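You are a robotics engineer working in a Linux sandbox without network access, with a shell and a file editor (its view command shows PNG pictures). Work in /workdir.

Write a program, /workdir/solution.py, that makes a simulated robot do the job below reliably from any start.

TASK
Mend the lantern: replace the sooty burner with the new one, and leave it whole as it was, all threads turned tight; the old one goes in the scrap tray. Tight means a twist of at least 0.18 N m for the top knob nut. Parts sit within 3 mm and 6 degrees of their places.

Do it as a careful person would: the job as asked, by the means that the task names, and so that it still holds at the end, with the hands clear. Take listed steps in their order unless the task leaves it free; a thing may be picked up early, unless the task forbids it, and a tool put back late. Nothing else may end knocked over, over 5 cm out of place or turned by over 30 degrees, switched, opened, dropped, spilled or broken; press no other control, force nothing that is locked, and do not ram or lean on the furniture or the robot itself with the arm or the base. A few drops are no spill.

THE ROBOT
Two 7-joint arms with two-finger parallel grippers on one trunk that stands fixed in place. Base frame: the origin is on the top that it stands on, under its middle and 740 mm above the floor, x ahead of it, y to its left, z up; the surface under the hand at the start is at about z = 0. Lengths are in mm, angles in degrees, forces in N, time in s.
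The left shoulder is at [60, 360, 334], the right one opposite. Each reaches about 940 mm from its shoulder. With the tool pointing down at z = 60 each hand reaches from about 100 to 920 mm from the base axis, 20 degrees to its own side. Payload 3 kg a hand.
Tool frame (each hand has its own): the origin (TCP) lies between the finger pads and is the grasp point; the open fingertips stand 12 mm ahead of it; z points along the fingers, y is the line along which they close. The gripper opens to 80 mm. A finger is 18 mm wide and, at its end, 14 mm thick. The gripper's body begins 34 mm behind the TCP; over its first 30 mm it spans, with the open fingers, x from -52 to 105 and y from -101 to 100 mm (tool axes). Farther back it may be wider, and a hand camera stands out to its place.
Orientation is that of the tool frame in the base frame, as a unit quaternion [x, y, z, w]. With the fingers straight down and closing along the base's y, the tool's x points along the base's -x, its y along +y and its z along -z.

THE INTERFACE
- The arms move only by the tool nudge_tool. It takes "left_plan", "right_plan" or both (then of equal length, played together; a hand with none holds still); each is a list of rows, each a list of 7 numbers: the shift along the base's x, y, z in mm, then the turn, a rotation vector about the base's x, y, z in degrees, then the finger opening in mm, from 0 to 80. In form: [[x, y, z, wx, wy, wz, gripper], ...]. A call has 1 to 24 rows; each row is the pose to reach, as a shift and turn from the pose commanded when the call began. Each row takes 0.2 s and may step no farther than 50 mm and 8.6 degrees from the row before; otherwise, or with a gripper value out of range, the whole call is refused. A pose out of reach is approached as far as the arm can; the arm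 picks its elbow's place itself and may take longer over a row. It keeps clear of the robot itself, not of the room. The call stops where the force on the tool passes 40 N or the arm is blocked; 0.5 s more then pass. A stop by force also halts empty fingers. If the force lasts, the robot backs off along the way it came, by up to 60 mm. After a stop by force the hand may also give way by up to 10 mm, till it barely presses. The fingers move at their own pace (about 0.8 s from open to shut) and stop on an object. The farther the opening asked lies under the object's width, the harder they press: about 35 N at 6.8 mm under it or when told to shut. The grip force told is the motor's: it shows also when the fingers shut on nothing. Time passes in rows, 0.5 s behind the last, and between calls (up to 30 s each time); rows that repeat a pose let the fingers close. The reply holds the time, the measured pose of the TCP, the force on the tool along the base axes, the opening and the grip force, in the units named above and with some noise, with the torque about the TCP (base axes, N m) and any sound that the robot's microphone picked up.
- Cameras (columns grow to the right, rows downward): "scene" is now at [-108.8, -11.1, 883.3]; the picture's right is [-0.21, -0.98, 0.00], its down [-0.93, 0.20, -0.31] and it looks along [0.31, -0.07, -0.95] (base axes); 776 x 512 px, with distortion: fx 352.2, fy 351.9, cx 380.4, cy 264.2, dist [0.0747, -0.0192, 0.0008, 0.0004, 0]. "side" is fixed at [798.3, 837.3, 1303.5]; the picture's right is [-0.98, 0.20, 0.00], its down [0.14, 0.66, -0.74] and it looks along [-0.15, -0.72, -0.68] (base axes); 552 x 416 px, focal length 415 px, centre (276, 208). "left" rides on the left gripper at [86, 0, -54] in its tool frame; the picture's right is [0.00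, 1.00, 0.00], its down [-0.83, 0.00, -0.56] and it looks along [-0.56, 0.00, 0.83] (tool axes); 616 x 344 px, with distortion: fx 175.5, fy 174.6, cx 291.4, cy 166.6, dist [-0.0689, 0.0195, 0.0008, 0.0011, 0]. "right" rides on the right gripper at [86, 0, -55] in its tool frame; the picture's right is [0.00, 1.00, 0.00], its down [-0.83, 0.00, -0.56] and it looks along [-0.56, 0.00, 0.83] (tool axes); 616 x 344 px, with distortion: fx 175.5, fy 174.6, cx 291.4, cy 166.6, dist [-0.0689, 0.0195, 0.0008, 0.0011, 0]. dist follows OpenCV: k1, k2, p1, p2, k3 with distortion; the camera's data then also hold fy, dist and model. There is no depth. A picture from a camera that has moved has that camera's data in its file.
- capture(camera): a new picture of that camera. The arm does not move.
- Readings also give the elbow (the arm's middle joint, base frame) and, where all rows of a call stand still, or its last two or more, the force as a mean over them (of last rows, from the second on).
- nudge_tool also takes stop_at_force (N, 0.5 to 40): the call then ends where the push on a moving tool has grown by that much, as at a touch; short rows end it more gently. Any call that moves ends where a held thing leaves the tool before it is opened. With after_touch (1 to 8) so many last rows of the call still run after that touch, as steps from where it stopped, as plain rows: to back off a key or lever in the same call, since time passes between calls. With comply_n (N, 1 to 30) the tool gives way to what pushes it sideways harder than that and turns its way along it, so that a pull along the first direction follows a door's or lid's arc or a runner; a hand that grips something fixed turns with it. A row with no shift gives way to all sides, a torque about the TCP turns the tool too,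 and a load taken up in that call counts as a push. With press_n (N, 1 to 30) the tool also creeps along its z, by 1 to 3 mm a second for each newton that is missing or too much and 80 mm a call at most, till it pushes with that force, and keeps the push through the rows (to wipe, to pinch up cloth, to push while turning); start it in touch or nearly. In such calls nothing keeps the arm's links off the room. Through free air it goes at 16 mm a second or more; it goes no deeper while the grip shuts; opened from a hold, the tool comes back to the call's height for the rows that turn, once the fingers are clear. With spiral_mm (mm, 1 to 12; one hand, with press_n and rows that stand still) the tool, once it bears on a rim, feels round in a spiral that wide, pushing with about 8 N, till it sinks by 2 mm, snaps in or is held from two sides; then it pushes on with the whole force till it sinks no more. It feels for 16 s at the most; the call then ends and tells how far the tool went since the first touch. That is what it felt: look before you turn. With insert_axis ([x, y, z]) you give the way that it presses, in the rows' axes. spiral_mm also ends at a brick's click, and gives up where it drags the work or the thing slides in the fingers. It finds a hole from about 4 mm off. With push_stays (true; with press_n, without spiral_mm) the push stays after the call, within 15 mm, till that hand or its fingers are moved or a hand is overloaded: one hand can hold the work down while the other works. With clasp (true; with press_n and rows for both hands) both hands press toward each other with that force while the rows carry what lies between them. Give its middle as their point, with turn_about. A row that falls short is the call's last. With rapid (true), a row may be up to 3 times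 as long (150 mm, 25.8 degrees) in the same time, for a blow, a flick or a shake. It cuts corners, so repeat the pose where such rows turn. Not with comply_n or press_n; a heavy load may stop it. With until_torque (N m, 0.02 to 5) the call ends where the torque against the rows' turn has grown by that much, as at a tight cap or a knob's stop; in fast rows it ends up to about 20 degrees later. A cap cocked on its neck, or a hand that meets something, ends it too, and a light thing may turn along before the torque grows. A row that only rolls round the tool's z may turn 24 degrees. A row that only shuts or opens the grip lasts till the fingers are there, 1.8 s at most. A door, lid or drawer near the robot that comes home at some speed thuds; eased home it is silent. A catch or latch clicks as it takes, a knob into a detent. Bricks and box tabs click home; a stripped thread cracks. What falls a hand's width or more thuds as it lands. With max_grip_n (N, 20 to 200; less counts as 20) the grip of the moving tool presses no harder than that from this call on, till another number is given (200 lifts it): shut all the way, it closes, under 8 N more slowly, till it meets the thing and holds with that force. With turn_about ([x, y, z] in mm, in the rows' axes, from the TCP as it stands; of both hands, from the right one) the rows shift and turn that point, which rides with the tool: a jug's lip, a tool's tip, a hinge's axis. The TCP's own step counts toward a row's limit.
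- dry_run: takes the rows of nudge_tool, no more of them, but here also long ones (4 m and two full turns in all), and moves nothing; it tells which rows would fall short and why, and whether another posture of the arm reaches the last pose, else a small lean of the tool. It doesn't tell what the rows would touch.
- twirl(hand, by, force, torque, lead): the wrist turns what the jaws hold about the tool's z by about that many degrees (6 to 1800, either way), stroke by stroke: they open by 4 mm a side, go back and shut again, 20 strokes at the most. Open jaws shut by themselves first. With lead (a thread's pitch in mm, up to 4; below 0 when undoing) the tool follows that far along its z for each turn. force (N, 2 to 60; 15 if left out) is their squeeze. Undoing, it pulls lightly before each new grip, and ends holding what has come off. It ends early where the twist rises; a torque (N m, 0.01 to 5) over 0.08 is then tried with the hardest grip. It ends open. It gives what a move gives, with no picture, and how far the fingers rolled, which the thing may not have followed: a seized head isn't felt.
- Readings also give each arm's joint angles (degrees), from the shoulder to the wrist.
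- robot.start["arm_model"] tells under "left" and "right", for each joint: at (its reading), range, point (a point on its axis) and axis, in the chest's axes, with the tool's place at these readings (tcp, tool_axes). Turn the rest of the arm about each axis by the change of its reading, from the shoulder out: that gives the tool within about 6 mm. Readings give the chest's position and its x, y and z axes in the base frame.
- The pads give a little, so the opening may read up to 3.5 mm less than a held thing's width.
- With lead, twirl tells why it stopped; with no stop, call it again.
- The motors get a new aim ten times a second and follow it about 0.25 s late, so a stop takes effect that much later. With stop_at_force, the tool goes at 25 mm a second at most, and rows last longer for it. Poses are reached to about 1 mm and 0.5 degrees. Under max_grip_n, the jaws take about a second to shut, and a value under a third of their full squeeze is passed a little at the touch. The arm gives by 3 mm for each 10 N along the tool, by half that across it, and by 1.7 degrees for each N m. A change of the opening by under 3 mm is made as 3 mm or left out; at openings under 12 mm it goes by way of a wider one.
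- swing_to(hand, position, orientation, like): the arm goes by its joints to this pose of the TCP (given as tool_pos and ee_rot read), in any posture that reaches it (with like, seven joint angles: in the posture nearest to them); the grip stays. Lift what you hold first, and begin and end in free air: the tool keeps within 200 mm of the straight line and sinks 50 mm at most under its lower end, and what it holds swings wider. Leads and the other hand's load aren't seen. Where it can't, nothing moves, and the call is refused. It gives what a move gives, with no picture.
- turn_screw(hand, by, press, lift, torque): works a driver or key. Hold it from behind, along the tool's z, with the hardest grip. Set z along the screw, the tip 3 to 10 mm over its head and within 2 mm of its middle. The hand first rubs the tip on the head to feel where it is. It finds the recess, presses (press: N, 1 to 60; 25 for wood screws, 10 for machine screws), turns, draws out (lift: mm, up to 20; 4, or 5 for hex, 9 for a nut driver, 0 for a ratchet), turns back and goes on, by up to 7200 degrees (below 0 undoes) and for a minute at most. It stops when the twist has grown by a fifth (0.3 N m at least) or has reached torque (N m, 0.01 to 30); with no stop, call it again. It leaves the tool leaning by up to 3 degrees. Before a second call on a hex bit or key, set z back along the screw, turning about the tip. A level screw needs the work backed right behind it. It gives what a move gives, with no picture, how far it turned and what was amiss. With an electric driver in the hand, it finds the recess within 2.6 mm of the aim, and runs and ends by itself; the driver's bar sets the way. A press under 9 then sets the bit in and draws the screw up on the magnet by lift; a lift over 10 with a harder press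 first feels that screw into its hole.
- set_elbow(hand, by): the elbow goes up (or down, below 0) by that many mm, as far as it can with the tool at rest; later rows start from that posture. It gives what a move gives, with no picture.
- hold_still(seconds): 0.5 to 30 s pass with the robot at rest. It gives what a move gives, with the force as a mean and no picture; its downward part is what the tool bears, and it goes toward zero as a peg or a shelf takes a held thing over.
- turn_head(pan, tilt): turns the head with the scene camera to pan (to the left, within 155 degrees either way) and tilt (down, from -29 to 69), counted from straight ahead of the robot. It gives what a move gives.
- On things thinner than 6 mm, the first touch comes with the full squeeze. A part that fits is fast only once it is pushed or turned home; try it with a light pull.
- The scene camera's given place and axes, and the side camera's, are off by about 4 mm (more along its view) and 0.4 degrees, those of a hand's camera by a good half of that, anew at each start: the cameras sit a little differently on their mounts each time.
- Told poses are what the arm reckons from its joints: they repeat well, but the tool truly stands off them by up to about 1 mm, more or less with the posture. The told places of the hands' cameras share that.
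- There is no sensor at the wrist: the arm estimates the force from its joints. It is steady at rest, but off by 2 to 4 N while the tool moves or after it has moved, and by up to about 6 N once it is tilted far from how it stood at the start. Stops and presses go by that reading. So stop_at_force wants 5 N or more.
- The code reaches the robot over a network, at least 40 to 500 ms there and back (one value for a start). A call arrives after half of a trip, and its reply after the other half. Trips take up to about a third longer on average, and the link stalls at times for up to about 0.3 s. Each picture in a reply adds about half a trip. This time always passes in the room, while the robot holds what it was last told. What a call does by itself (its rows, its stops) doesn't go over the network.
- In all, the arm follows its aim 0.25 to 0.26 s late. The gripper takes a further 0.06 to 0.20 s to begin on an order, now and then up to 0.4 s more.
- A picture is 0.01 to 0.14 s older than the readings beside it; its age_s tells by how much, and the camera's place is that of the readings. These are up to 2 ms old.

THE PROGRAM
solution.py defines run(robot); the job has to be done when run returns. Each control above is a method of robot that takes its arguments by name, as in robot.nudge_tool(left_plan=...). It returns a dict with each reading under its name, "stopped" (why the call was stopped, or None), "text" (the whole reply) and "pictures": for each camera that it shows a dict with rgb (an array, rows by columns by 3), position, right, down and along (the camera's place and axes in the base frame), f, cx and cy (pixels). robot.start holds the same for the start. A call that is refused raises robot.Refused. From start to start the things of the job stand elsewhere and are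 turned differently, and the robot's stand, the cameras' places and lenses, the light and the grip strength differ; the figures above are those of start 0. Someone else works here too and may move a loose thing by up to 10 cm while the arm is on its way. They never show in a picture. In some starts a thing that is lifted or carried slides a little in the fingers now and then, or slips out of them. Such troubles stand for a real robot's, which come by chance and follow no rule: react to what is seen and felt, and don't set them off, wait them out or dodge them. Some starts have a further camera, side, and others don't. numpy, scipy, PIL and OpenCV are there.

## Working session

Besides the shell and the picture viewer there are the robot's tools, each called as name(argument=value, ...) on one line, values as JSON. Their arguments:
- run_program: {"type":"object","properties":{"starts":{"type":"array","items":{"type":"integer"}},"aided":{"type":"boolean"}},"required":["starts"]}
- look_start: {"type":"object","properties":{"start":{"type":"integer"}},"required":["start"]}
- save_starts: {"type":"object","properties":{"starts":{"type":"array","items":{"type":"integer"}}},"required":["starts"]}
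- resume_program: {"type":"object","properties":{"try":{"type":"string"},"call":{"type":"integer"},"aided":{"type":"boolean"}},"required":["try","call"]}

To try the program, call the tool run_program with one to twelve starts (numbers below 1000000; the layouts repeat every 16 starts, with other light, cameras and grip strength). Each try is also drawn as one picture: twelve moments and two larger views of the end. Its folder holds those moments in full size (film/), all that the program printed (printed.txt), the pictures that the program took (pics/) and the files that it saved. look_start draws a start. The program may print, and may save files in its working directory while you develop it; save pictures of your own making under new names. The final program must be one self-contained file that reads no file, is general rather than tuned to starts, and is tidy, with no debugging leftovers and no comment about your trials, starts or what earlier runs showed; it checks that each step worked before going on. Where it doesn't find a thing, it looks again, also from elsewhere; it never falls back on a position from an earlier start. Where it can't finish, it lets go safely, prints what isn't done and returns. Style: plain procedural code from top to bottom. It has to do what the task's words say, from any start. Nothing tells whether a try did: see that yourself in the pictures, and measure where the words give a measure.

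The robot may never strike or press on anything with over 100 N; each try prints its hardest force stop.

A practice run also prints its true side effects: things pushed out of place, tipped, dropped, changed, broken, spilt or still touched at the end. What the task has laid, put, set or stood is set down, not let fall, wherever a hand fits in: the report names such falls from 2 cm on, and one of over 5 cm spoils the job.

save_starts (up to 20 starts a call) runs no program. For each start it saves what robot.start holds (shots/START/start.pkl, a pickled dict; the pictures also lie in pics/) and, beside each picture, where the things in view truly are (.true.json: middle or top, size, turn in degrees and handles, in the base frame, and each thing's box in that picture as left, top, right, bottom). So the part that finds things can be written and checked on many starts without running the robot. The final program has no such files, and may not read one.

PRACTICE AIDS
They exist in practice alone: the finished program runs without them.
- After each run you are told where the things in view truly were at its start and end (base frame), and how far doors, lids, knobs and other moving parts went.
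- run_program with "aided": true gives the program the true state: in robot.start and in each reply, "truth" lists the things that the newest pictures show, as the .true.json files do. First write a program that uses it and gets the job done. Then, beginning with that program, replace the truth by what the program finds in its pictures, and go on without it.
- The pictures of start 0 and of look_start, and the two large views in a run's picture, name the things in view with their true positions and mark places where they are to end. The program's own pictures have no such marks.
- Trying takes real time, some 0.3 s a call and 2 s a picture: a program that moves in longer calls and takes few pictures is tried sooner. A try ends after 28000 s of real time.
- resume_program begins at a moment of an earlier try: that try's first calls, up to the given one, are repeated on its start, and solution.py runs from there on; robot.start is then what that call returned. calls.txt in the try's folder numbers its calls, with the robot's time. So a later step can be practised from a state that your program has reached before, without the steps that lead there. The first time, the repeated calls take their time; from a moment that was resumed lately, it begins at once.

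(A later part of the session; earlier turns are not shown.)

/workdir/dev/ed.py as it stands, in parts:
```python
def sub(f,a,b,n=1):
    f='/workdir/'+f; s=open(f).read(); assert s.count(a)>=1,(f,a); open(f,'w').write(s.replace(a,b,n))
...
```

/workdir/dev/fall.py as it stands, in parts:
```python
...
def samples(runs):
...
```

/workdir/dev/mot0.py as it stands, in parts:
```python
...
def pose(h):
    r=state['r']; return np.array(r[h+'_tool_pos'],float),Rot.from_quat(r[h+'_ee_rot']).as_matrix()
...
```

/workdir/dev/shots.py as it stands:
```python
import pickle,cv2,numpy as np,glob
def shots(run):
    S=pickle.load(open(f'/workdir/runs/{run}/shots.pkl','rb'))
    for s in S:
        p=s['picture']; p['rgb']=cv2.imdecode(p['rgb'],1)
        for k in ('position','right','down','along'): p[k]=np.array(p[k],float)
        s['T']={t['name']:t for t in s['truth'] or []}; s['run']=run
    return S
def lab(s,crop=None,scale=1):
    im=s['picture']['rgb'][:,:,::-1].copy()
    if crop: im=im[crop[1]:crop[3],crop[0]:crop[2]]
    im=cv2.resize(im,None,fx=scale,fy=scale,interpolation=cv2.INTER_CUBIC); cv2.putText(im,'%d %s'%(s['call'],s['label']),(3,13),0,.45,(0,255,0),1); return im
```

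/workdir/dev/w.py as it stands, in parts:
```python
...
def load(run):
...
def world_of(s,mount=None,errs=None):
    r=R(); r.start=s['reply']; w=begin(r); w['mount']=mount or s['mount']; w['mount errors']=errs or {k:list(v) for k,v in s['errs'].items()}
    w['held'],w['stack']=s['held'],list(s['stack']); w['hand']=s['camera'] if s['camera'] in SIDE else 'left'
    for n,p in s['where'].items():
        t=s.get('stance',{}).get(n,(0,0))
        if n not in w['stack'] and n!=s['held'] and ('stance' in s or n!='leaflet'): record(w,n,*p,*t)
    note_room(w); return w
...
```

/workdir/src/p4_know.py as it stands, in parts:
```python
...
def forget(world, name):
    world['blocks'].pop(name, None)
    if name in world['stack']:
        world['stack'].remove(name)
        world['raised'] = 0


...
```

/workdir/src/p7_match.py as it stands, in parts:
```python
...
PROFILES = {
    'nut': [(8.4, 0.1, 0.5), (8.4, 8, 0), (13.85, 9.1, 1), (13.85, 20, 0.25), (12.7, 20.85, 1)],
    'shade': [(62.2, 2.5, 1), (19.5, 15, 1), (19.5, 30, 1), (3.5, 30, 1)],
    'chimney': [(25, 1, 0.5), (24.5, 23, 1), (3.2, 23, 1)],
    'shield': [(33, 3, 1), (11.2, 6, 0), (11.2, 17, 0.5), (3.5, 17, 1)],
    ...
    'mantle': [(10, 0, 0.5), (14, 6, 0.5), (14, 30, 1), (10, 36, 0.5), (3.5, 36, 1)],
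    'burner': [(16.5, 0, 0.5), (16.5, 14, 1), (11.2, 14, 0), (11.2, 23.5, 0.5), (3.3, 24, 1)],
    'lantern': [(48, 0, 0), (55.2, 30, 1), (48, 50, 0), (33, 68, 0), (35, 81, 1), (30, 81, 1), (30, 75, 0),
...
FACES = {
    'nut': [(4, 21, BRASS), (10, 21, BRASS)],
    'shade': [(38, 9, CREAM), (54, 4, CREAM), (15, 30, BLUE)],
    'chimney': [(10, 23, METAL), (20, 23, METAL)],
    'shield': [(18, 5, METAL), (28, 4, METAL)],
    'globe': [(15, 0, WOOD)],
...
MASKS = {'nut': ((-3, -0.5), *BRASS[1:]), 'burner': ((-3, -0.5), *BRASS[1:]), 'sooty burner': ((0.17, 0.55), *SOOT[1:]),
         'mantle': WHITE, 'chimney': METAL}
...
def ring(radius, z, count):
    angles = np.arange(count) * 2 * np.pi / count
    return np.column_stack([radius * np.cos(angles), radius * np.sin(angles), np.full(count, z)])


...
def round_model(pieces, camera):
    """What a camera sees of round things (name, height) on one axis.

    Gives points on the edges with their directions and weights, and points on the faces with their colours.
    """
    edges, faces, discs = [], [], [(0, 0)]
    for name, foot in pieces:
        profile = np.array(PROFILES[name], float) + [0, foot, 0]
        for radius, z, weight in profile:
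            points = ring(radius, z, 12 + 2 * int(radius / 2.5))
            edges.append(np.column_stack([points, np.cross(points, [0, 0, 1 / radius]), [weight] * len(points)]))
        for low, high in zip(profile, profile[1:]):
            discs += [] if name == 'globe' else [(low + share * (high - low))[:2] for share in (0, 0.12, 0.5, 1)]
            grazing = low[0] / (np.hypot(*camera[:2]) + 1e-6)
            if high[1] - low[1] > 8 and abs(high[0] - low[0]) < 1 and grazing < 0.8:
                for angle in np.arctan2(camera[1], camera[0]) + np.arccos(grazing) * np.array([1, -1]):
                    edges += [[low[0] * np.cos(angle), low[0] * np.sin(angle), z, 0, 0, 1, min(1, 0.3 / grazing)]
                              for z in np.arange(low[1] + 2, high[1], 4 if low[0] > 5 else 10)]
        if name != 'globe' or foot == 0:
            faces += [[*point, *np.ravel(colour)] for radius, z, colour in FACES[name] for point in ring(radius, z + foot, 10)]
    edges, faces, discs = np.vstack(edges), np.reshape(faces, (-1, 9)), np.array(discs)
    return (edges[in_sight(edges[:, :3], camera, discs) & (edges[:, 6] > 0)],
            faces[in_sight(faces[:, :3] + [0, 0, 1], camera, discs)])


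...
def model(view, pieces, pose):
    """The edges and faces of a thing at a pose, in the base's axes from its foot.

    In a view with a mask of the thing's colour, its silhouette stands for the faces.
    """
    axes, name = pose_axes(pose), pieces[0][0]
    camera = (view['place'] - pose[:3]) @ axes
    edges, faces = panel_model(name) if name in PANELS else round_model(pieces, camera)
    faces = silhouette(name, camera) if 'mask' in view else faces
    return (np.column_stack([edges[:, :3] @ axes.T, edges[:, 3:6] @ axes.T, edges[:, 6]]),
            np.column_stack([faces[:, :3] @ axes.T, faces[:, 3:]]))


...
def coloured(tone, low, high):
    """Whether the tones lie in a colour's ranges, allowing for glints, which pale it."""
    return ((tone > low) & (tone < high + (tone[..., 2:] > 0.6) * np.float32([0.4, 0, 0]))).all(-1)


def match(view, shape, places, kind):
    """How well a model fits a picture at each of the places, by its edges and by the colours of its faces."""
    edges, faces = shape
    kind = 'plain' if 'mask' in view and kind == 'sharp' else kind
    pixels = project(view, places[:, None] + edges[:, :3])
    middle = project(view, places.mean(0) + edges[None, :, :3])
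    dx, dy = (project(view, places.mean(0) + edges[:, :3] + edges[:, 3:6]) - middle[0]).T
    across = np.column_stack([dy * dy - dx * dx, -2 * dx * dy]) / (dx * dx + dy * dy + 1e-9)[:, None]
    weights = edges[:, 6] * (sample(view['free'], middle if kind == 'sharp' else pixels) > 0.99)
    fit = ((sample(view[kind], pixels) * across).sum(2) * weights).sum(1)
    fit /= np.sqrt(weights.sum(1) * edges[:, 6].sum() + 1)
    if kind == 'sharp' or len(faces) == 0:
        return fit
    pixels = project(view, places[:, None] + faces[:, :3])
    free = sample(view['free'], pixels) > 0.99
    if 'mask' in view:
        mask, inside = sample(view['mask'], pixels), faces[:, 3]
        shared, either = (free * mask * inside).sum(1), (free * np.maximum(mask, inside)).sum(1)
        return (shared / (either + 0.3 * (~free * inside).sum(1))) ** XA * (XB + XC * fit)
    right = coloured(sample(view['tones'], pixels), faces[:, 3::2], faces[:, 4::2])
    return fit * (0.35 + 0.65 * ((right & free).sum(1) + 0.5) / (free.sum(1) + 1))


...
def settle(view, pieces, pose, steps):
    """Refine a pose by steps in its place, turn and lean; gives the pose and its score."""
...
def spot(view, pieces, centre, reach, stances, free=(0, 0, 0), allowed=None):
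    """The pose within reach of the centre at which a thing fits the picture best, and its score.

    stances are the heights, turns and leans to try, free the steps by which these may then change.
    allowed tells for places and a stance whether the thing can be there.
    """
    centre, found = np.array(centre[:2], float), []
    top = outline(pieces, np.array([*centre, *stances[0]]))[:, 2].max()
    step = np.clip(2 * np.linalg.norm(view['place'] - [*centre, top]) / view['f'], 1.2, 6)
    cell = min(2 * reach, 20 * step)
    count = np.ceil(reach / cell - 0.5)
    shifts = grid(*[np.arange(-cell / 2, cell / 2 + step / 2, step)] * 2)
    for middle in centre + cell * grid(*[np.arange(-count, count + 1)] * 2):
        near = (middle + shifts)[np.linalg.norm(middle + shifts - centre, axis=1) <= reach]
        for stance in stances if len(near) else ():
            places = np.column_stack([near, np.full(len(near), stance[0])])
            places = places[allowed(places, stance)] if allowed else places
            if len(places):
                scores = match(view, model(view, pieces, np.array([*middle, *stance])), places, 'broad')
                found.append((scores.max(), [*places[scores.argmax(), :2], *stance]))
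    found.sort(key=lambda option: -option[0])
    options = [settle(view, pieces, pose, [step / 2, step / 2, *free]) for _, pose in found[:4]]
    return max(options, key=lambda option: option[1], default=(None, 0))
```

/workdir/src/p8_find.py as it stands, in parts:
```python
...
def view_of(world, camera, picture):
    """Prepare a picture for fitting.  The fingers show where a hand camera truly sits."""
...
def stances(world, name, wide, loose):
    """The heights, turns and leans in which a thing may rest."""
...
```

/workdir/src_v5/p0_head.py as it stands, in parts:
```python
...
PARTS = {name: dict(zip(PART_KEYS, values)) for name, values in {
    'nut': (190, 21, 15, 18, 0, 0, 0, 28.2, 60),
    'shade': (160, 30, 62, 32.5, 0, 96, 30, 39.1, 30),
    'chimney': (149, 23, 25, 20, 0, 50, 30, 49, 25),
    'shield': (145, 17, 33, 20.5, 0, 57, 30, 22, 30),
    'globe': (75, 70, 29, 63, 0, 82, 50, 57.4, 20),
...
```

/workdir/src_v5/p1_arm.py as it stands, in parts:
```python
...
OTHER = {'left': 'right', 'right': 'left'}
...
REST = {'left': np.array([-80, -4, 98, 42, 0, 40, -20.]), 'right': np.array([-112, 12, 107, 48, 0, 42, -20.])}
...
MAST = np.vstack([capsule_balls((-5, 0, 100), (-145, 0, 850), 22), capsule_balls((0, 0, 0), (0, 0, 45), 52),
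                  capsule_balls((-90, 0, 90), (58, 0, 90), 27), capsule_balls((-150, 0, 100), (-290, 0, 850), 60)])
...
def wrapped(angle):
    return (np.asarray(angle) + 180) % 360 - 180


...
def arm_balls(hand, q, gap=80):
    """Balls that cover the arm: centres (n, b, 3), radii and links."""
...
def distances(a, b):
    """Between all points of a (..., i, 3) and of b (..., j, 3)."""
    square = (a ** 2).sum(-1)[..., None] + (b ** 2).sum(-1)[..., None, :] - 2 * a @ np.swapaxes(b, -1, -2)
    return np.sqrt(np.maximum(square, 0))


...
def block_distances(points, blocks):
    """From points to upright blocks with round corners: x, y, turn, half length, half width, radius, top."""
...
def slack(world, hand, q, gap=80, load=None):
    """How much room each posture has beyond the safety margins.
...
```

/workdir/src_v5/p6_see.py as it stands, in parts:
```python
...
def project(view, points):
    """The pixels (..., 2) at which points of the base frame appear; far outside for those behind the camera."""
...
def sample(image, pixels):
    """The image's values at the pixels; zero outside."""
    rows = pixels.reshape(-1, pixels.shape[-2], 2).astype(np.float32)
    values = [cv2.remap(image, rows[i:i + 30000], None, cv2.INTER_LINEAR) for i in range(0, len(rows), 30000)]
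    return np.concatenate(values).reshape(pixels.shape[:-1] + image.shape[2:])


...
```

View /workdir/pics/a.png

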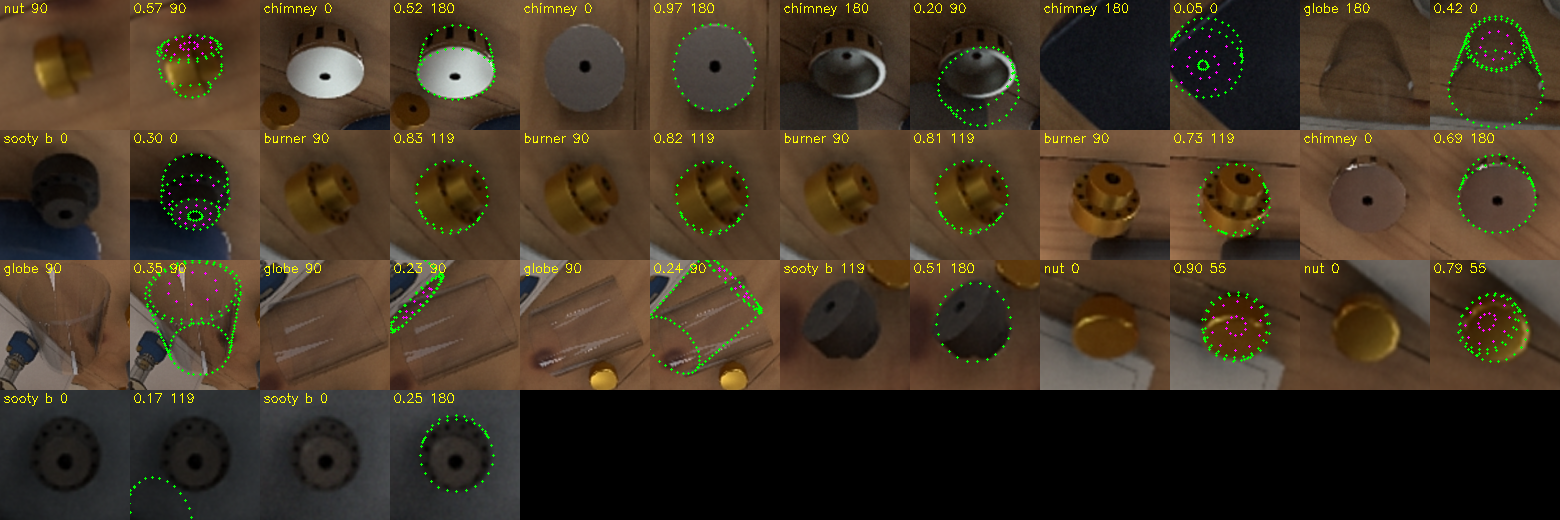

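```bash
cd /workdir; sed -n '76,191p' src/p1_arm.py; grep -n -B7 -A2 "#66 t136" runs/032_start1/log.txt | cut -c1-170; grep -B6 -A2 "#346 t692" runs/032_start4/log.txt | cut -c1-170
```

```text
    local = (balls[:, :3] - np.vstack([POINTS[:1], POINTS[:7], POINTS[:1]])[link]) * [1, -SIDE[hand], 1]
    centres = [origins[:, k, None] + local[link == k] @ axes[:, k].transpose(0, 2, 1) for k in range(9)]
    return np.concatenate(centres, 1), balls[:, 3], link


def track(hand, q, poses, rounds=2):
    """Move the postures to the poses by the least joint motion, as the arm does.

    Also gives a slack that is small where the arm falls short or comes near a singular posture.
    """
    goal = tool_axes(poses)
    for _ in range(rounds):
        axes, origins = link_frames(hand, q)
        spin = np.stack([axes[:, i + 1, :, 1] if i % 2 else -SIDE[hand] * axes[:, i + 1, :, 2] for i in range(7)], 1)
        jacobian = np.concatenate([np.cross(spin, origins[:, 8:] - origins[:, 1:8]), 300 * spin], 2)
        error = np.hstack([poses[:, :3] - origins[:, 8], 150 * np.cross(axes[:, 8], goal, axis=1).sum(2)])
        square = jacobian.transpose(0, 2, 1) @ jacobian + 30 * np.eye(6)
        step = np.degrees(jacobian @ np.linalg.solve(square, error[..., None]))[..., 0]
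        q = q + step * np.minimum(1, 20 / (np.abs(step).max(1, keepdims=True) + 1e-9))
    return q, np.minimum(60 - 20 * np.abs(error).max(1), np.sqrt(np.linalg.eigvalsh(square)[:, 0]) / 2 - 24)


def postures(hand, poses):
    """For each pose a posture for each swivel of the elbow, in one stack (poses x swivels, 7)."""
    poses = np.repeat(poses, len(SWIVELS), 0)
    goal, signs = tool_axes(poses), np.array([-SIDE[hand], 1, -SIDE[hand]])
    wrist = poses[:, :3] - 207 * goal[:, :, 2] - [60, 360 * SIDE[hand], 334]
    way = wrist / np.linalg.norm(wrist, axis=1, keepdims=True)
    span = np.clip(np.linalg.norm(wrist, axis=1) - 50, 230, 690)
    bend = np.degrees(np.arccos((span ** 2 - 326.6 ** 2 - 392.8 ** 2) / (2 * 326.6 * 392.8)))
    lift = np.degrees(np.arccos((span ** 2 + 326.6 ** 2 - 392.8 ** 2) / (2 * 326.6 * span)))
    upper = np.column_stack([np.arctan2(way[:, 1], way[:, 0]), np.radians(75.4 - lift) - np.arcsin(way[:, 2])])
    swivel = Rotation.from_rotvec(way * np.resize(SWIVELS, len(poses))[:, None], degrees=True)
    shoulder = (swivel * Rotation.from_euler('ZY', upper)).as_euler('ZYZ', degrees=True) * signs
    mirrored = wrapped(shoulder * [1, -1, 1] + [180, 0, 180])
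    nearer = np.abs(mirrored).sum(1, keepdims=True) < np.abs(shoulder).sum(1, keepdims=True)
    q = np.column_stack([np.where(nearer, mirrored, shoulder), bend + 26.8, np.zeros((len(poses), 3))])
    remaining = link_frames(hand, q)[0][:, 4].transpose(0, 2, 1) @ goal
    q[:, 4:] = Rotation.from_matrix(remaining).as_euler('ZYZ', degrees=True) * signs
    middle = (LOWEST + HIGHEST) / 2
    return wrapped(track(hand, q, poses, 12)[0] - middle) + middle


def distances(a, b):
    """Between all points of a (..., i, 3) and of b (..., j, 3)."""
    square = (a ** 2).sum(-1)[..., None] + (b ** 2).sum(-1)[..., None, :] - 2 * a @ np.swapaxes(b, -1, -2)
    return np.sqrt(np.maximum(square, 0))


def corner_distance(a, b):
    """From the quadrant in which a and b are both below zero; negative inside."""
    return np.sqrt(np.maximum(a, 0) ** 2 + np.maximum(b, 0) ** 2) + np.minimum(np.maximum(a, b), 0)


def block_distances(points, blocks):
    """From points to upright blocks with round corners: x, y, turn, half length, half width, radius, top."""
    x, y, turn, length, width, radius, top = np.asarray(blocks, np.float32).reshape(-1, 7).T
    points = points.astype(np.float32)
    dx, dy, c, s = points[..., :1] - x, points[..., 1:2] - y, np.cos(np.radians(turn)), np.sin(np.radians(turn))
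    beside = corner_distance(np.abs(dx * c + dy * s) - length, np.abs(dy * c - dx * s) - width) - radius
    return corner_distance(beside, points[..., 2:] - top)


def slack(world, hand, q, gap=80, load=None):
    """How much room each posture has beyond the safety margins.

    load is the radius of a held part and how far it hangs under the TCP.
    """
    centres, radii, link = arm_balls(hand, q, gap)
    outer, inner, in_hand = link >= 3, link <= 2, link == 8
    tcp = link_frames(hand, q)[1][:, 8]
    other, other_radii, _ = arm_balls(OTHER[hand], world['joints'][OTHER[hand]][None])
    fixed = np.vstack([np.column_stack([other[0], other_radii + 24]), MAST + [0, 0, 0, 18]]).astype(np.float32)
    room = [(distances(centres[:, outer].astype(np.float32), fixed[:, :3]) - fixed[:, 3]).min(2) - radii[outer],
            (distances(centres[:, link >= 6], centres[:, inner]) - radii[inner]).min(2) - radii[link >= 6] - 24,
            np.minimum(q - LOWEST, HIGHEST - q) - 5]
    blocks = np.vstack(list(world['blocks'].values()))
    handled = np.hypot(tcp[:, :1] - blocks[:, 0], tcp[:, 1:2] - blocks[:, 1]) < 12
    apart = block_distances(centres[:, outer], blocks) - (radii + np.where(in_hand, 5, 14))[outer, None]
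    room.append(np.where(handled[:, None] & in_hand[outer, None], 99, apart).min(2))
    arm = outer & ~in_hand
    room.append(centres[:, arm, 2] - radii[arm] - 14)
    room += [780 - np.abs(centres[:, outer, 1]) - radii[outer], centres[:, outer, 0] - radii[outer] + 330]
    if load:
        grown = blocks + [0, 0, 0, 0, 0, load[0], 0]
        room.append(np.where(handled, 99, block_distances(tcp - [0, 0, load[1]], grown) - 5))
        room.append(distances(tcp - [0, 0, load[1] / 2], fixed[:, :3]) - fixed[:, 3] - load[0] + 8)
    return np.hstack(room).min(1)


def between(a, b, mm=45, degrees=7.5):
    """The poses from a (left out) to b in even steps; a and b may be stacks of poses."""
    change = np.abs(b - a)
    steps = max(np.linalg.norm(change[..., :3], axis=-1).max() / mm,
                np.linalg.norm(change[..., 3:], axis=-1).max() / degrees, 1)
    return np.linspace(a, b, int(np.ceil(steps)) + 1)[1:]


def follow(world, hand, q, paths, gap=80, load=None):
    """Play n paths (n, k, 5) from the postures q: the last postures and the least slack on the way."""
    q, least = q.copy(), np.full(len(q), 99.)
    for k in range(1, paths.shape[1]):
        alive = np.flatnonzero(least > -12)
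        if len(alive) == 0 or np.allclose(paths[alive, k - 1], paths[alive, k]):
            continue
        for poses in between(paths[alive, k - 1], paths[alive, k], 45, 12):
            keep = least[alive] > -12
            now = alive[keep]
            if len(now):
                moved, ease = track(hand, q[now], poses[keep], 3)
                smooth = 2 * (32 - np.abs(moved - q[now]).max(1))
                least[now] = np.minimum.reduce([least[now], ease, smooth, slack(world, hand, moved, gap, load)])
                q[now] = moved
    return q, least


65-> rest right
66-  #59 t120 nudge r n7 [160.  -40.3 330.7] h-135 t58 g44.3 F[ 0  2 -2] Tz-0.01 q[ 88  -1 -26 124  16 113  16]  
67-  #60 t123 swing r n0 [453.5  13.3 431.7] h-146 t12 g44.3 F[-2  1 -1] Tz-0.46 q[29  3 10 98 11 89  3]  
68-  #61 t126 swing r n0 [ 692.5 -196.5  701.7] h-155 t-39 g44.3 F[0 1 0] Tz-0.53 q[-44   7  60  73   6  66  -8]  
69-  #62 t129 swing r n0 [ 519.8 -547.8 1072. ] h174 t-93 g44.3 F[ 0  0 -1] Tz-0.21 q[-110   13  107   48   -3   42  -19]  
70-  #63 t132 swing l n0 [583.2  -6.7 652. ] h165 t-27 g80.0 F[1 0 0] Tz-0.08 q[-66  16 108  92   5  53  29]  
71-  #64 t134 swing l n0 [165.9 -30.5 330.2] h-170 t40 g80.0 F[2 0 1] Tz-0.31 q[-55  36 120 142  10  65  78]  
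72:  #66 t136 nudge l n7 [167.8 -31.2 128.1] h-170 t41 g62.0 F[3 6 4] Tz0.14 q[-17  30  75 148  14  39  57]  ['stopped in row 7 (left hand): the force on the tool passed 
73-  #67 t138 nudge l n6 [167.1 -31.7 245.2] h-170 t41 g62.0 F[1 2 0] Tz-0.26 q[-46  28 108 146  15  56  66]  
74-  #69 t140 nudge l n6 [167.7 -33.  132. ] h-170 t41 g62.0 F[2 3 7] Tz0.00 q[-16  28  75 148  16  41  56]  ['stopped in row 6 (left hand): the force on the tool passed 
> find_loose sooty burner
    SIGHT left sooty burner reach 250 F ok 0.72 [ 153.7 -117.     0. ] [0. 0.] err [ 0.7 -1.   0. ] T 0
SETBACK Dropped('sooty burner')
> pick_anyhow sooty burner
  #344 t689 nudge l n7 [ 156.1 -117.2   78. ] h165 t25 g57.8 F[-2 -1  3] Tz-0.06 q[ 76  23  -3 129  31  47  33]  
    SIGHT left sooty burner reach 33 F ok 0.75 [ 153.7 -116.5    0. ] [0. 0.] err [ 0.7 -0.5  0. ] T 0
  #346 t692 nudge l n4 [ 155.6 -117.    45. ] h165 t25 g57.9 F[0 0 4] Tz-0.05 q[ 76  27  -2 128  33  43  31]  ['stopped in row 4 (left hand): the force on the tool passed
  #347 t693 nudge l n6 [ 156.  -117.6   44.5] h165 t25 g57.8 F[0 0 4] Tz-0.08 q[ 75  27  -2 128  33  43  31]  ['touch']
  #348 t694 nudge l n6 [ 156.  -116.6   44.6] h165 t25 g57.9 F[0 0 4] Tz-0.03 q[ 75  27  -1 128  33  43  31]  ['touch']
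```

```bash
cd /workdir/dev; cat > t13.py <<'E'
from w import *
for run,call,hand,q,gap in [('032_start1',66,'left',[-17,30,75,148,14,39,57],62),('032_start4',346,'left',[76,27,-2,128,33,43,31],58)]:
    S=load(run); s=[s for s in S if s['call']<call][-1]; w=world_of(s); w['joints'][OTHER[hand]]=REST[OTHER[hand]]; q=np.array([q],float)
    C,Rr,L=arm_balls(hand,q,gap); C=C[0]; print(run,'slack',slack(w,hand,q,gap),'leaflet',w['where']['leaflet'],w['stance']['leaflet'])
    for k,b in w['blocks'].items():
        d=block_distances(C,b).min(1)-Rr; i=d.argmin()
        if d[i]<40: print('  ',k,'%.0f'%d[i],'link',L[i],C[i])
    d=(distances(C[L>=3],MAST[:,:3])-MAST[:,3]).min(1)-Rr[L>=3]; print('   mast',d.min())
    d=(distances(C[L>=6],C[L<=2])-Rr[L<=2]).min(1)-Rr[L>=6]; print('   self',d.min())
    d=(distances(C[L==8],C[L==5])-Rr[L==5]).min(1)-Rr[L==8]; print('   hand-forearm',d.min(), C[L==8][d.argmin()])
E
python3 t13.py; grep -h -o "q\[[^]]*\]" ../runs/030_start*/log.txt ../runs/029*/log.txt ../runs/028*/log.txt | tr -d 'q[]' | awk '{print int($6/5)*5}' | sort -n | uniq -c | head -8
```

```text
032_start1 slack [-5.9] leaflet [442.9  56.7   0. ] (np.float64(-81.625), np.float64(0.0))
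   globe 38 link 8 [ 218.  -108.1  171.6]
   shield 29 link 8 [ 218.  -108.1  171.6]
   chimney 36 link 8 [ 218.  -108.1  171.6]
   shade -1 link 8 [ 218.  -108.1  171.6]
   mast 73.79389762783909
   self 180.4864839637783
   hand-forearm 44.32392334399823 [240.9  31.1 223.7]
032_start4 slack [-6.8] leaflet [344.4 -25.9   0. ] (np.float64(-85.92500000000001), np.float64(0.0))
   leaflet 36 link 8 [223.1 -93.4  82.5]
   lantern -2 link 8 [ 145.9 -151.4   44. ]
   sooty burner 16 link 8 [ 145.9 -151.4   44. ]
   globe 9 link 8 [198.3 -43.2  92.6]
   tray 32 link 0 [ 60. 360.  44.]
   mast 74.10005918558358
   self 329.7990645583459
   hand-forearm 55.40879090549443 [ 205.7 -129.8  158.5]
      3 -10
      8 0
     10 5
      9 10
     26 15
     33 20
     51 25
     83 30
```

```bash
cd /workdir; for s in 1 4 7 9 12 14; do echo "=== $s"; awk '/^> pick_fallen/{n=$3; pf=1} /SIGHT.*reach 33/ && pf==1{t=$NF; st=$0; sub(/.*\] \[/,"",st); sub(/\].*/,"",st)} /^> park/ && pf==1{pf=2} /SIGHT/ && pf==2{print n, "true before",t,"seen",st, "-> true after", $NF; pf=0}' runs/032_start$s/log.txt; done; grep -v SIGHT runs/032_start9/log.txt | tail -32 | cut -c1-150
```

```text
=== 1
burner true before 119 seen   0. 180. -> true after 90
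nut true before 90 seen     SIGHT right nut reach 33 F NO 0.25 true [236.   34.    4.5 -> true after 0
=== 4
burner true before 0 seen 0. 0. -> true after 0
chimney true before 0 seen 0. 0. -> true after 0
=== 7
burner true before 90 seen 84.8 85.2 -> true after 0
chimney true before 90 seen 84.8 85.2 -> true after None
=== 9
burner true before None seen   0. 180. -> true after 90
burner true before 90 seen 138.8  91.6 -> true after 90
burner true before 90 seen 60.  91.6 -> true after 90
burner true before 90 seen 60.  91.6 -> true after 90
burner true before 90 seen 60. 91. -> true after 90
burner true before 90 seen 60.  90.6 -> true after 90
=== 12
nut true before 55 seen 34.4 58.  -> true after 0
=== 14
burner true before 180 seen   0. 180. -> true after 90
burner true before 90 seen   0. 180. -> true after 0
nut true before 0 seen 0. 0. -> true after 0
chimney true before None seen     SIGHT left chimney reach 33 F NO 0.36 true None T None -> true after None
  #114 t205 nudge r n2 [119.5 120.2  33.3] h60 t12 g31.3 F[ 2  1 -1] Tz-0.10 q[ 18  47  56 136 -92  36 -93]  
  #115 t208 nudge r n16 [119.6 120.1  16.7] h60 t12 g31.3 F[ 2 -1  1] Tz0.11 q[ 20  49  53 134 -95  36 -91]  ['touch']
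  #116 t210 nudge r n1 [119.6 120.1  16.6] h60 t12 g44.3 F[ 2 -1  1] Tz0.10 q[ 20  49  53 134 -95  36 -91]  
  #117 t211 nudge r n3 [119.3 119.9  72.2] h60 t12 g44.3 F[ 1 -2 -1] Tz-0.01 q[ 14  41  61 138 -84  36 -97]  
> pick_fallen burner
  #120 t217 nudge r n15 [115.4 114.6  88. ] h75 t-22 g62.4 F[ 2 -2 -1] Tz-0.15 q[  18   52   67  122  -46   70 -140]  
SETBACK Missed('burner')
> pick_fallen burner
  #123 t222 nudge r n15 [119.2 119.7  86.8] h60 t12 g62.4 F[ 0 -2  2] Tz0.25 q[  15   36   61  139  -79   33 -100]  
  #125 t224 nudge r n4 [119.5 120.8  51.8] h60 t12 g62.4 F[1 0 2] Tz0.13 q[ 20  40  55 137 -86  33 -95]  
  #126 t226 nudge r n7 [119.1 120.8  16.9] h60 t12 g62.4 F[ 0 -1 -1] Tz0.34 q[ 24  45  50 134 -92  33 -91]  
  #127 t229 nudge r n1 [119.  120.7  17. ] h60 t12 g31.3 F[ 0 -1  0] Tz0.33 q[ 24  45  50 134 -92  33 -91]  
  #128 t230 nudge r n3 [119.3 120.2  56.5] h60 t12 g31.3 F[ 0  0 -3] Tz0.08 q[ 20  39  55 137 -85  32 -96]  
> park burner
  #130 t234 nudge r n12 [120.6 140.4  71.8] h60 t12 g31.3 F[ 1  1 -1] Tz0.21 q[  22   37   54  135  -78   32 -100]  
  #131 t235 nudge r n2 [119.9 140.5  32.4] h60 t12 g31.3 F[ 1 -1 -1] Tz0.24 q[ 27  43  49 132 -86  32 -95]  
  #132 t239 nudge r n16 [120.2 139.8  17.1] h60 t12 g31.3 F[-1 -2  2] Tz0.12 q[ 28  45  47 131 -89  32 -93]  ['touch']
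  #133 t240 nudge r n1 [120.3 139.8  17.1] h60 t12 g44.3 F[-1 -2  2] Tz0.13 q[ 28  45  47 131 -89  32 -93]  
  #134 t241 nudge r n3 [120.3 139.8  72.2] h60 t12 g44.3 F[ 0  0 -2] Tz0.05 q[  22   37   54  135  -78   32 -100]  
> pick_fallen burner
  #137 t245 nudge r n11 [119.1 140.   86.5] h65 t12 g62.4 F[1 0 0] Tz0.09 q[  21   34   56  136  -74   30 -108]  
  #139 t247 nudge r n4 [119.2 140.4  51.8] h65 t12 g62.4 F[ 1 -1 -1] Tz0.25 q[  26   39   50  134  -81   29 -103]  
  #140 t250 nudge r n7 [119.8 140.5  16.5] h65 t12 g62.4 F[ 1 -1  1] Tz0.17 q[ 30  44  45 131 -88  29 -98]  
  #141 t252 nudge r n1 [119.8 140.5  16.6] h65 t12 g31.9 F[ 1 -1  1] Tz0.17 q[ 30  44  45 131 -88  29 -98]  
  #142 t254 nudge r n3 [119.6 140.3  56.5] h65 t12 g18.9 F[1 1 0] Tz0.00 q[  25   39   51  134  -81   30 -104]  ['stopped in row 3 (right hand): the h
Stopped: the burner does not come free
> let_go_safely
> park burner
  #144 t258 nudge r n13 [120.1 139.5  71.3] h75 t12 g12.2 F[ 2 -1  0] Tz0.30 q[  22   37   53  136  -77   27 -117]  
  #145 t259 nudge r n1 [120.  139.5  71.5] h75 t12 g36.2 F[ 2 -1 -1] Tz0.31 q[  22   37   53  136  -77   27 -117]  
  #146 t262 nudge r n9 [120.5 139.4 280.5] h75 t12 g36.2 F[ 1 -3 -2] Tz-0.04 q[ -20   32  106  138  -46   48 -140]  
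Not done: the old burner is not in the scrap tray; the burner is not on the lantern
```

```bash
cd /workdir; python3 - <<'E'
import sys; sys.path.insert(0,'/workdir/dev')
from ed import *
f='src/p7_match.py'
sub(f,"    In a view with a mask of the thing's colour, its silhouette stands for the faces.\n","    For a part on its side, in a view with a mask of its colour, the silhouette stands for the faces.\n")
sub(f,"if 'mask' in view else faces","if 'mask' in view and 45 < pose[4] < 135 else faces")
sub(f,"    kind = 'plain' if 'mask' in view and kind == 'sharp' else kind\n","    by_silhouette = faces.shape[1] == 4\n    kind = 'plain' if by_silhouette and kind == 'sharp' else kind\n")
sub(f,"    if 'mask' in view:\n        mask, inside","    if by_silhouette:\n        mask, inside")
sub(f,"    options = [settle(view, pieces, pose, [step / 2, step / 2, *free]) for _, pose in found[:4]]\n",
"""    poses = [pose for lean in {stance[2] for stance in stances} for pose in [pose for _, pose in found if pose[4] == lean][:4]]
    options = [settle(view, pieces, pose, [step / 2, step / 2, *free]) for pose in poses]
""")
sub(f,"'nut': [(8.4, 0.1, 0.5)","'nut': [(3, 0.1, 1), (8.4, 0.1, 0.5)")
sub(f,"'chimney': [(25, 1, 0.5)","'chimney': [(21.5, 1, 1), (25, 1, 0.5)")
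sub(f,"'burner': [(16.5, 0, 0.5)","'burner': [(3.3, 0, 1), (16.5, 0, 0.5)")
sub(f,"            discs += [] if name == 'globe' else [","            hollow = name == 'globe' or name == 'chimney' and camera[2] < 0\n            discs += [] if hollow else [")
sub(f,"""    faces = silhouette""","""    if pose[4] > 135:
        faces = np.column_stack([ring(PARTS[name]['radius'] * 0.6, 0, 10), np.tile(np.ravel(FACES[name][0][2]), (10, 1))])
    faces = silhouette""")
f='src/p8_find.py'
sub(f,"    if 'mask' in view:\n        middles","    if 'mask' in view and 45 < lean < 135:\n        middles")
E
cd dev; for x in "2 0.5 0.8" "2 0.7 0.4" "2 0.8 0.2" "3 0.9 0.3" "1.5 0.7 0.3"; do echo $x; OMP_NUM_THREADS=1 timeout 570 python3 t12.py 33 $x | tr -d "'" | sed 's/shade.*sooty burner far/sooty far/'; done
```

```text
2 0.5 0.8
{burner far: 6,15/16, burner near: 56,68/68, chimney far: 7,7/10, chimney near: 8,9/10, globe far: 4,4/6, globe near: 8,8/12, mantle far: 7,7/7, mantle near: 19,19/19, nut far: 3,13/13, nut near: 10,18/18, sooty far: 1,5/5, sooty burner near: 12,13/13} cpu max 2.1 all 158 215
2 0.7 0.4
{burner far: 6,15/16, burner near: 56,68/68, chimney far: 6,7/10, chimney near: 8,9/10, globe far: 4,4/6, globe near: 8,8/12, mantle far: 7,7/7, mantle near: 19,19/19, nut far: 4,13/13, nut near: 13,18/18, sooty far: 0,5/5, sooty burner near: 11,12/13} cpu max 2.3 all 159 215
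2 0.8 0.2
{burner far: 5,15/16, burner near: 56,68/68, chimney far: 6,7/10, chimney near: 8,9/10, globe far: 4,4/6, globe near: 8,8/12, mantle far: 7,7/7, mantle near: 19,19/19, nut far: 2,13/13, nut near: 13,18/18, sooty far: 1,5/5, sooty burner near: 10,12/13} cpu max 2.2 all 156 215
3 0.9 0.3
{burner far: 5,15/16, burner near: 56,68/68, chimney far: 6,7/10, chimney near: 8,9/10, globe far: 4,4/6, globe near: 8,8/12, mantle far: 7,7/7, mantle near: 19,19/19, nut far: 3,13/13, nut near: 13,18/18, sooty far: 1,5/5, sooty burner near: 9,11/13} cpu max 2.4 all 156 215
1.5 0.7 0.3
{burner far: 6,15/16, burner near: 56,68/68, chimney far: 8,9/10, chimney near: 8,9/10, globe far: 4,4/6, globe near: 8,8/12, mantle far: 7,7/7, mantle near: 19,19/19, nut far: 7,13/13, nut near: 13,18/18, sooty far: 1,5/5, sooty burner near: 12,13/13} cpu max 2.2 all 166 215
```

```bash
cd /workdir/dev; sed -i 's/^XA, XB, XC = .*/XA, XB, XC = 1.5, 0.7, 0.3/' ../src/p7_match.py; OMP_NUM_THREADS=1 timeout 570 python3 t12.py 33 | head -30
```

```text
_start4 81 left burner 0 d164 s0.82 err0.4 lean180 turn0 de0
_start4 194 right chimney 180 d139 s0.54 err1.5 lean0 turn0 de0
_start4 202 right chimney 180 d167 s0.18 err20.2 lean0 turn0 de0
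_start4 266 right globe 180 d146 s0.42 err1.0 lean0 turn0 de0
_start4 335 left sooty burner 0 d182 s0.88 err0.6 lean180 turn0 de0
start12 33 right burner 90 d138 s0.68 err7.2 lean119 turn197 de26
start12 276 right globe 90 d129 s0.35 err2.5 lean90 turn60 de0
start12 280 right globe 90 d164 s0.23 err67.5 lean90 turn359 de-61
start12 283 right globe 90 d153 s0.24 err14.1 lean90 turn82 de22
start14 178 left nut 0 d141 s0.78 err0.8 lean55 turn200 de0
start14 183 left nut 0 d182 s0.74 err2.0 lean55 turn127 de0
start14 186 left nut 0 d168 s0.75 err1.6 lean55 turn71 de0
_start3 28 right burner 0 d165 s0.84 err0.4 lean180 turn0 de0
_start5 98 left nut 0 d145 s0.82 err2.8 lean55 turn320 de0
_start5 382 right burner 0 d172 s0.87 err1.4 lean180 turn0 de0
_start5 418 right burner 0 d172 s0.83 err1.1 lean180 turn0 de0
_start5 451 right burner 0 d172 s0.79 err1.1 lean180 turn0 de0
_start5 493 right burner 0 d172 s0.83 err1.2 lean180 turn0 de0
_start5 639 right burner 0 d172 s0.80 err1.1 lean180 turn0 de0
_start5 788 right burner 0 d172 s0.83 err1.1 lean180 turn0 de0
_start5 823 right burner 0 d172 s0.79 err0.9 lean180 turn0 de0
_start5 865 right burner 0 d171 s0.81 err1.0 lean180 turn0 de0
_start5 947 right burner 0 d172 s0.80 err1.2 lean180 turn0 de0
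start11 104 right nut 0 d144 s0.72 err2.4 lean55 turn80 de0
{'burner far': '6,15/16', 'burner near': '56,68/68', 'chimney far': '8,9/10', 'chimney near': '8,9/10', 'globe far': '4,4/6', 'globe near': '8,8/12', 'mantle far': '7,7/7', 'mantle near': '19,19/19', 'nut far': '7,13/13', 'nut near': '13,18/18', 'shade far': '2,2/2', 'shade near': '9,9/9', 'shield far': '1,2/2', 'shield near': '5,5/5', 'sooty burner far': '1,5/5', 'sooty burner near': '12,13/13'} cpu max 2.3 all 166 215
```

View /workdir/pics/a.png

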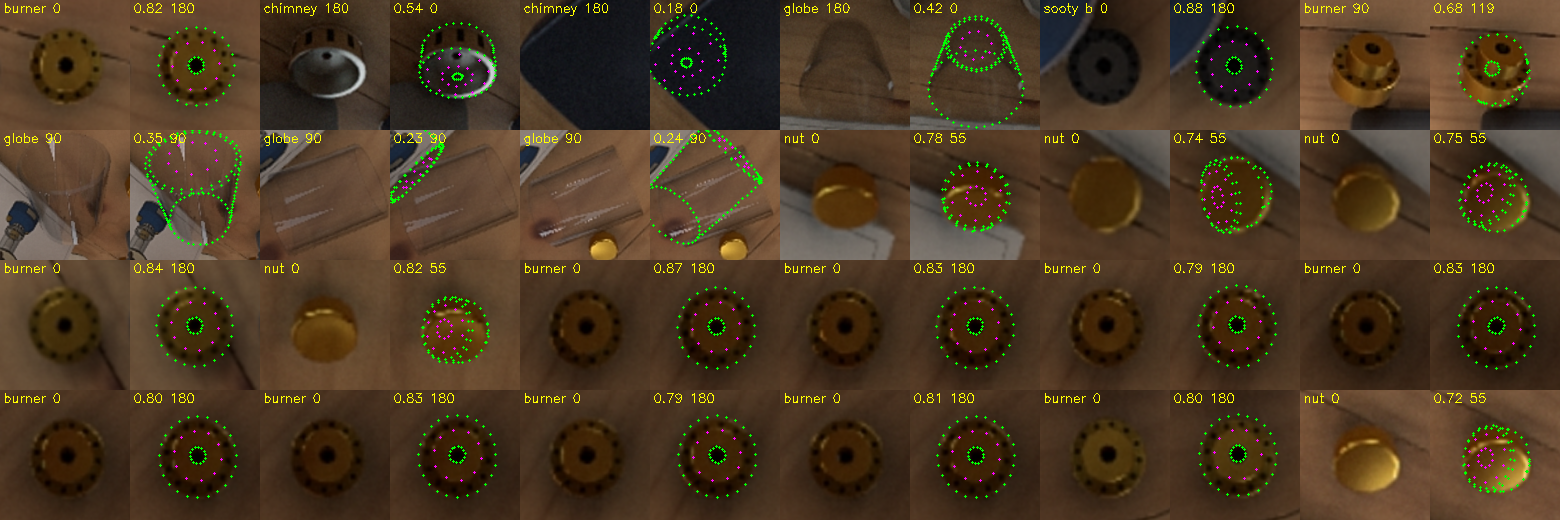

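```bash
cd /workdir; python3 - <<'E'
import sys; sys.path.insert(0,'/workdir/dev')
from ed import *
f='src/p7_match.py'
sub(f,"if 'mask' in view and 45 < pose[4] < 135 else faces","if 'mask' in view and (45 < pose[4] < 135 or name != 'chimney') else faces")
E
cd dev; cat > t14.py <<'E'
from fall import *
import w as W, itertools
from multiprocessing import Pool
A=samples(['032_start%d'%k for k in (1,4,7,9,12,14)]+['031_start%d'%k for k in (3,5,6,8,11)])
G={}
for run,s,n,t in A:
    p=s['picture']; c=np.array(t['centre']); d=p['position']-c
    if s['camera']=='scene' or np.linalg.norm(d)>220 or n in('shade',) or n=='sooty burner' and t['tilt']==0 and c[2]>14: continue
    G.setdefault((run,n,tuple(c),t['tilt']),[]).append((s,d/np.linalg.norm(d),t))
P=[(k,a,b) for k,L in G.items() for a,b in list(itertools.combinations(L[:4],2)) if a[1]@b[1]<np.cos(np.radians(28))]
def one(i):
    (run,n,c,tilt),a,b=P[i]; c=np.array(c); views=[]
    for s in (a[0],b[0]):
        w=world_of(s); v=view_of(w,s['camera'],s['picture'])
        if sample(v['free'],project(v,c[None]))[0]<1 or project(v,c[None])[0,1]<12: return None
        if n in MASKS: v['mask']=coloured(v['tones'],*np.array(MASKS[n]).T).astype(np.float32)
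        views.append(v)
    forget(w,n); ST=stances(w,n,False,True); res={}
    for v in views:
        for lean in {s[2] for s in ST}:
            pose=spot(v,[(n,0)],c[:2]+[7,-5],33,[s for s in ST if s[2]==lean],allowed=partial(may_rest,w,v,n))[0]
            if pose is None: continue
            sc=np.mean([settle(u,[(n,0)],pose,[.3,.3,0,4*(0<lean<180),0])[1] for u in views])
            if sc>res.get(lean,(0,))[0]: res[lean]=(sc,pose)
    return run,n,tilt,a[2]['yaw'],res
if len(sys.argv)>1: W.XA,W.XB,W.XC=map(float,sys.argv[1:4])
R=[r for r in Pool(2).map(one,range(len(P))) if r]; ok=0
for run,n,tilt,yaw,res in R:
    tilt=0 if n in('globe','mantle') and tilt>170 else tilt
    best=max(res,key=lambda l:res[l][0]+0.03*(l==0)); de=wrapped(2*(res[best][1][3]-yaw-90))/2 if tilt==90 else 0
    g=abs(best-tilt)<15 and abs(de)<20; ok+=g
    second=sorted(v[0] for v in res.values())[-2] if len(res)>1 else 0
    if not g or len(sys.argv)<2 and (res[best][0]-second<0.05 or res[best][0]<.45): print('ok ' if g else 'BAD',run[-7:],n,tilt,'de%.0f'%de,{l:round(float(v[0]),2) for l,v in res.items()})
print(ok,len(R))
E
OMP_NUM_THREADS=1 timeout 570 python3 t14.py
```

```text
ok  _start1 sooty burner 0 de0 {0: 0.54, 180: 0.44, 119: 0.5, 90: 0.47}
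BAD _start4 chimney 180 de0 {0: 0.6, 90: 0.26, 180: 0.58}
BAD _start4 chimney 180 de0 {0: 0.31, 90: 0.19, 180: 0.24}
ok  _start4 globe 0 de0 {0: 0.42, 90: 0.19}
ok  _start4 sooty burner 0 de0 {0: 0.43, 180: 0.36, 119: 0.4, 90: 0.38}
ok  start12 globe 90 de0 {0: 0.13, 90: 0.34}
ok  start12 globe 90 de0 {0: 0.15, 90: 0.36}
ok  start14 nut 0 de0 {0: 0.78, 180: 0.72, 55: 0.75, 90: 0.63}
ok  start14 nut 0 de0 {0: 0.74, 180: 0.64, 55: 0.67, 90: 0.7}
67 69
```

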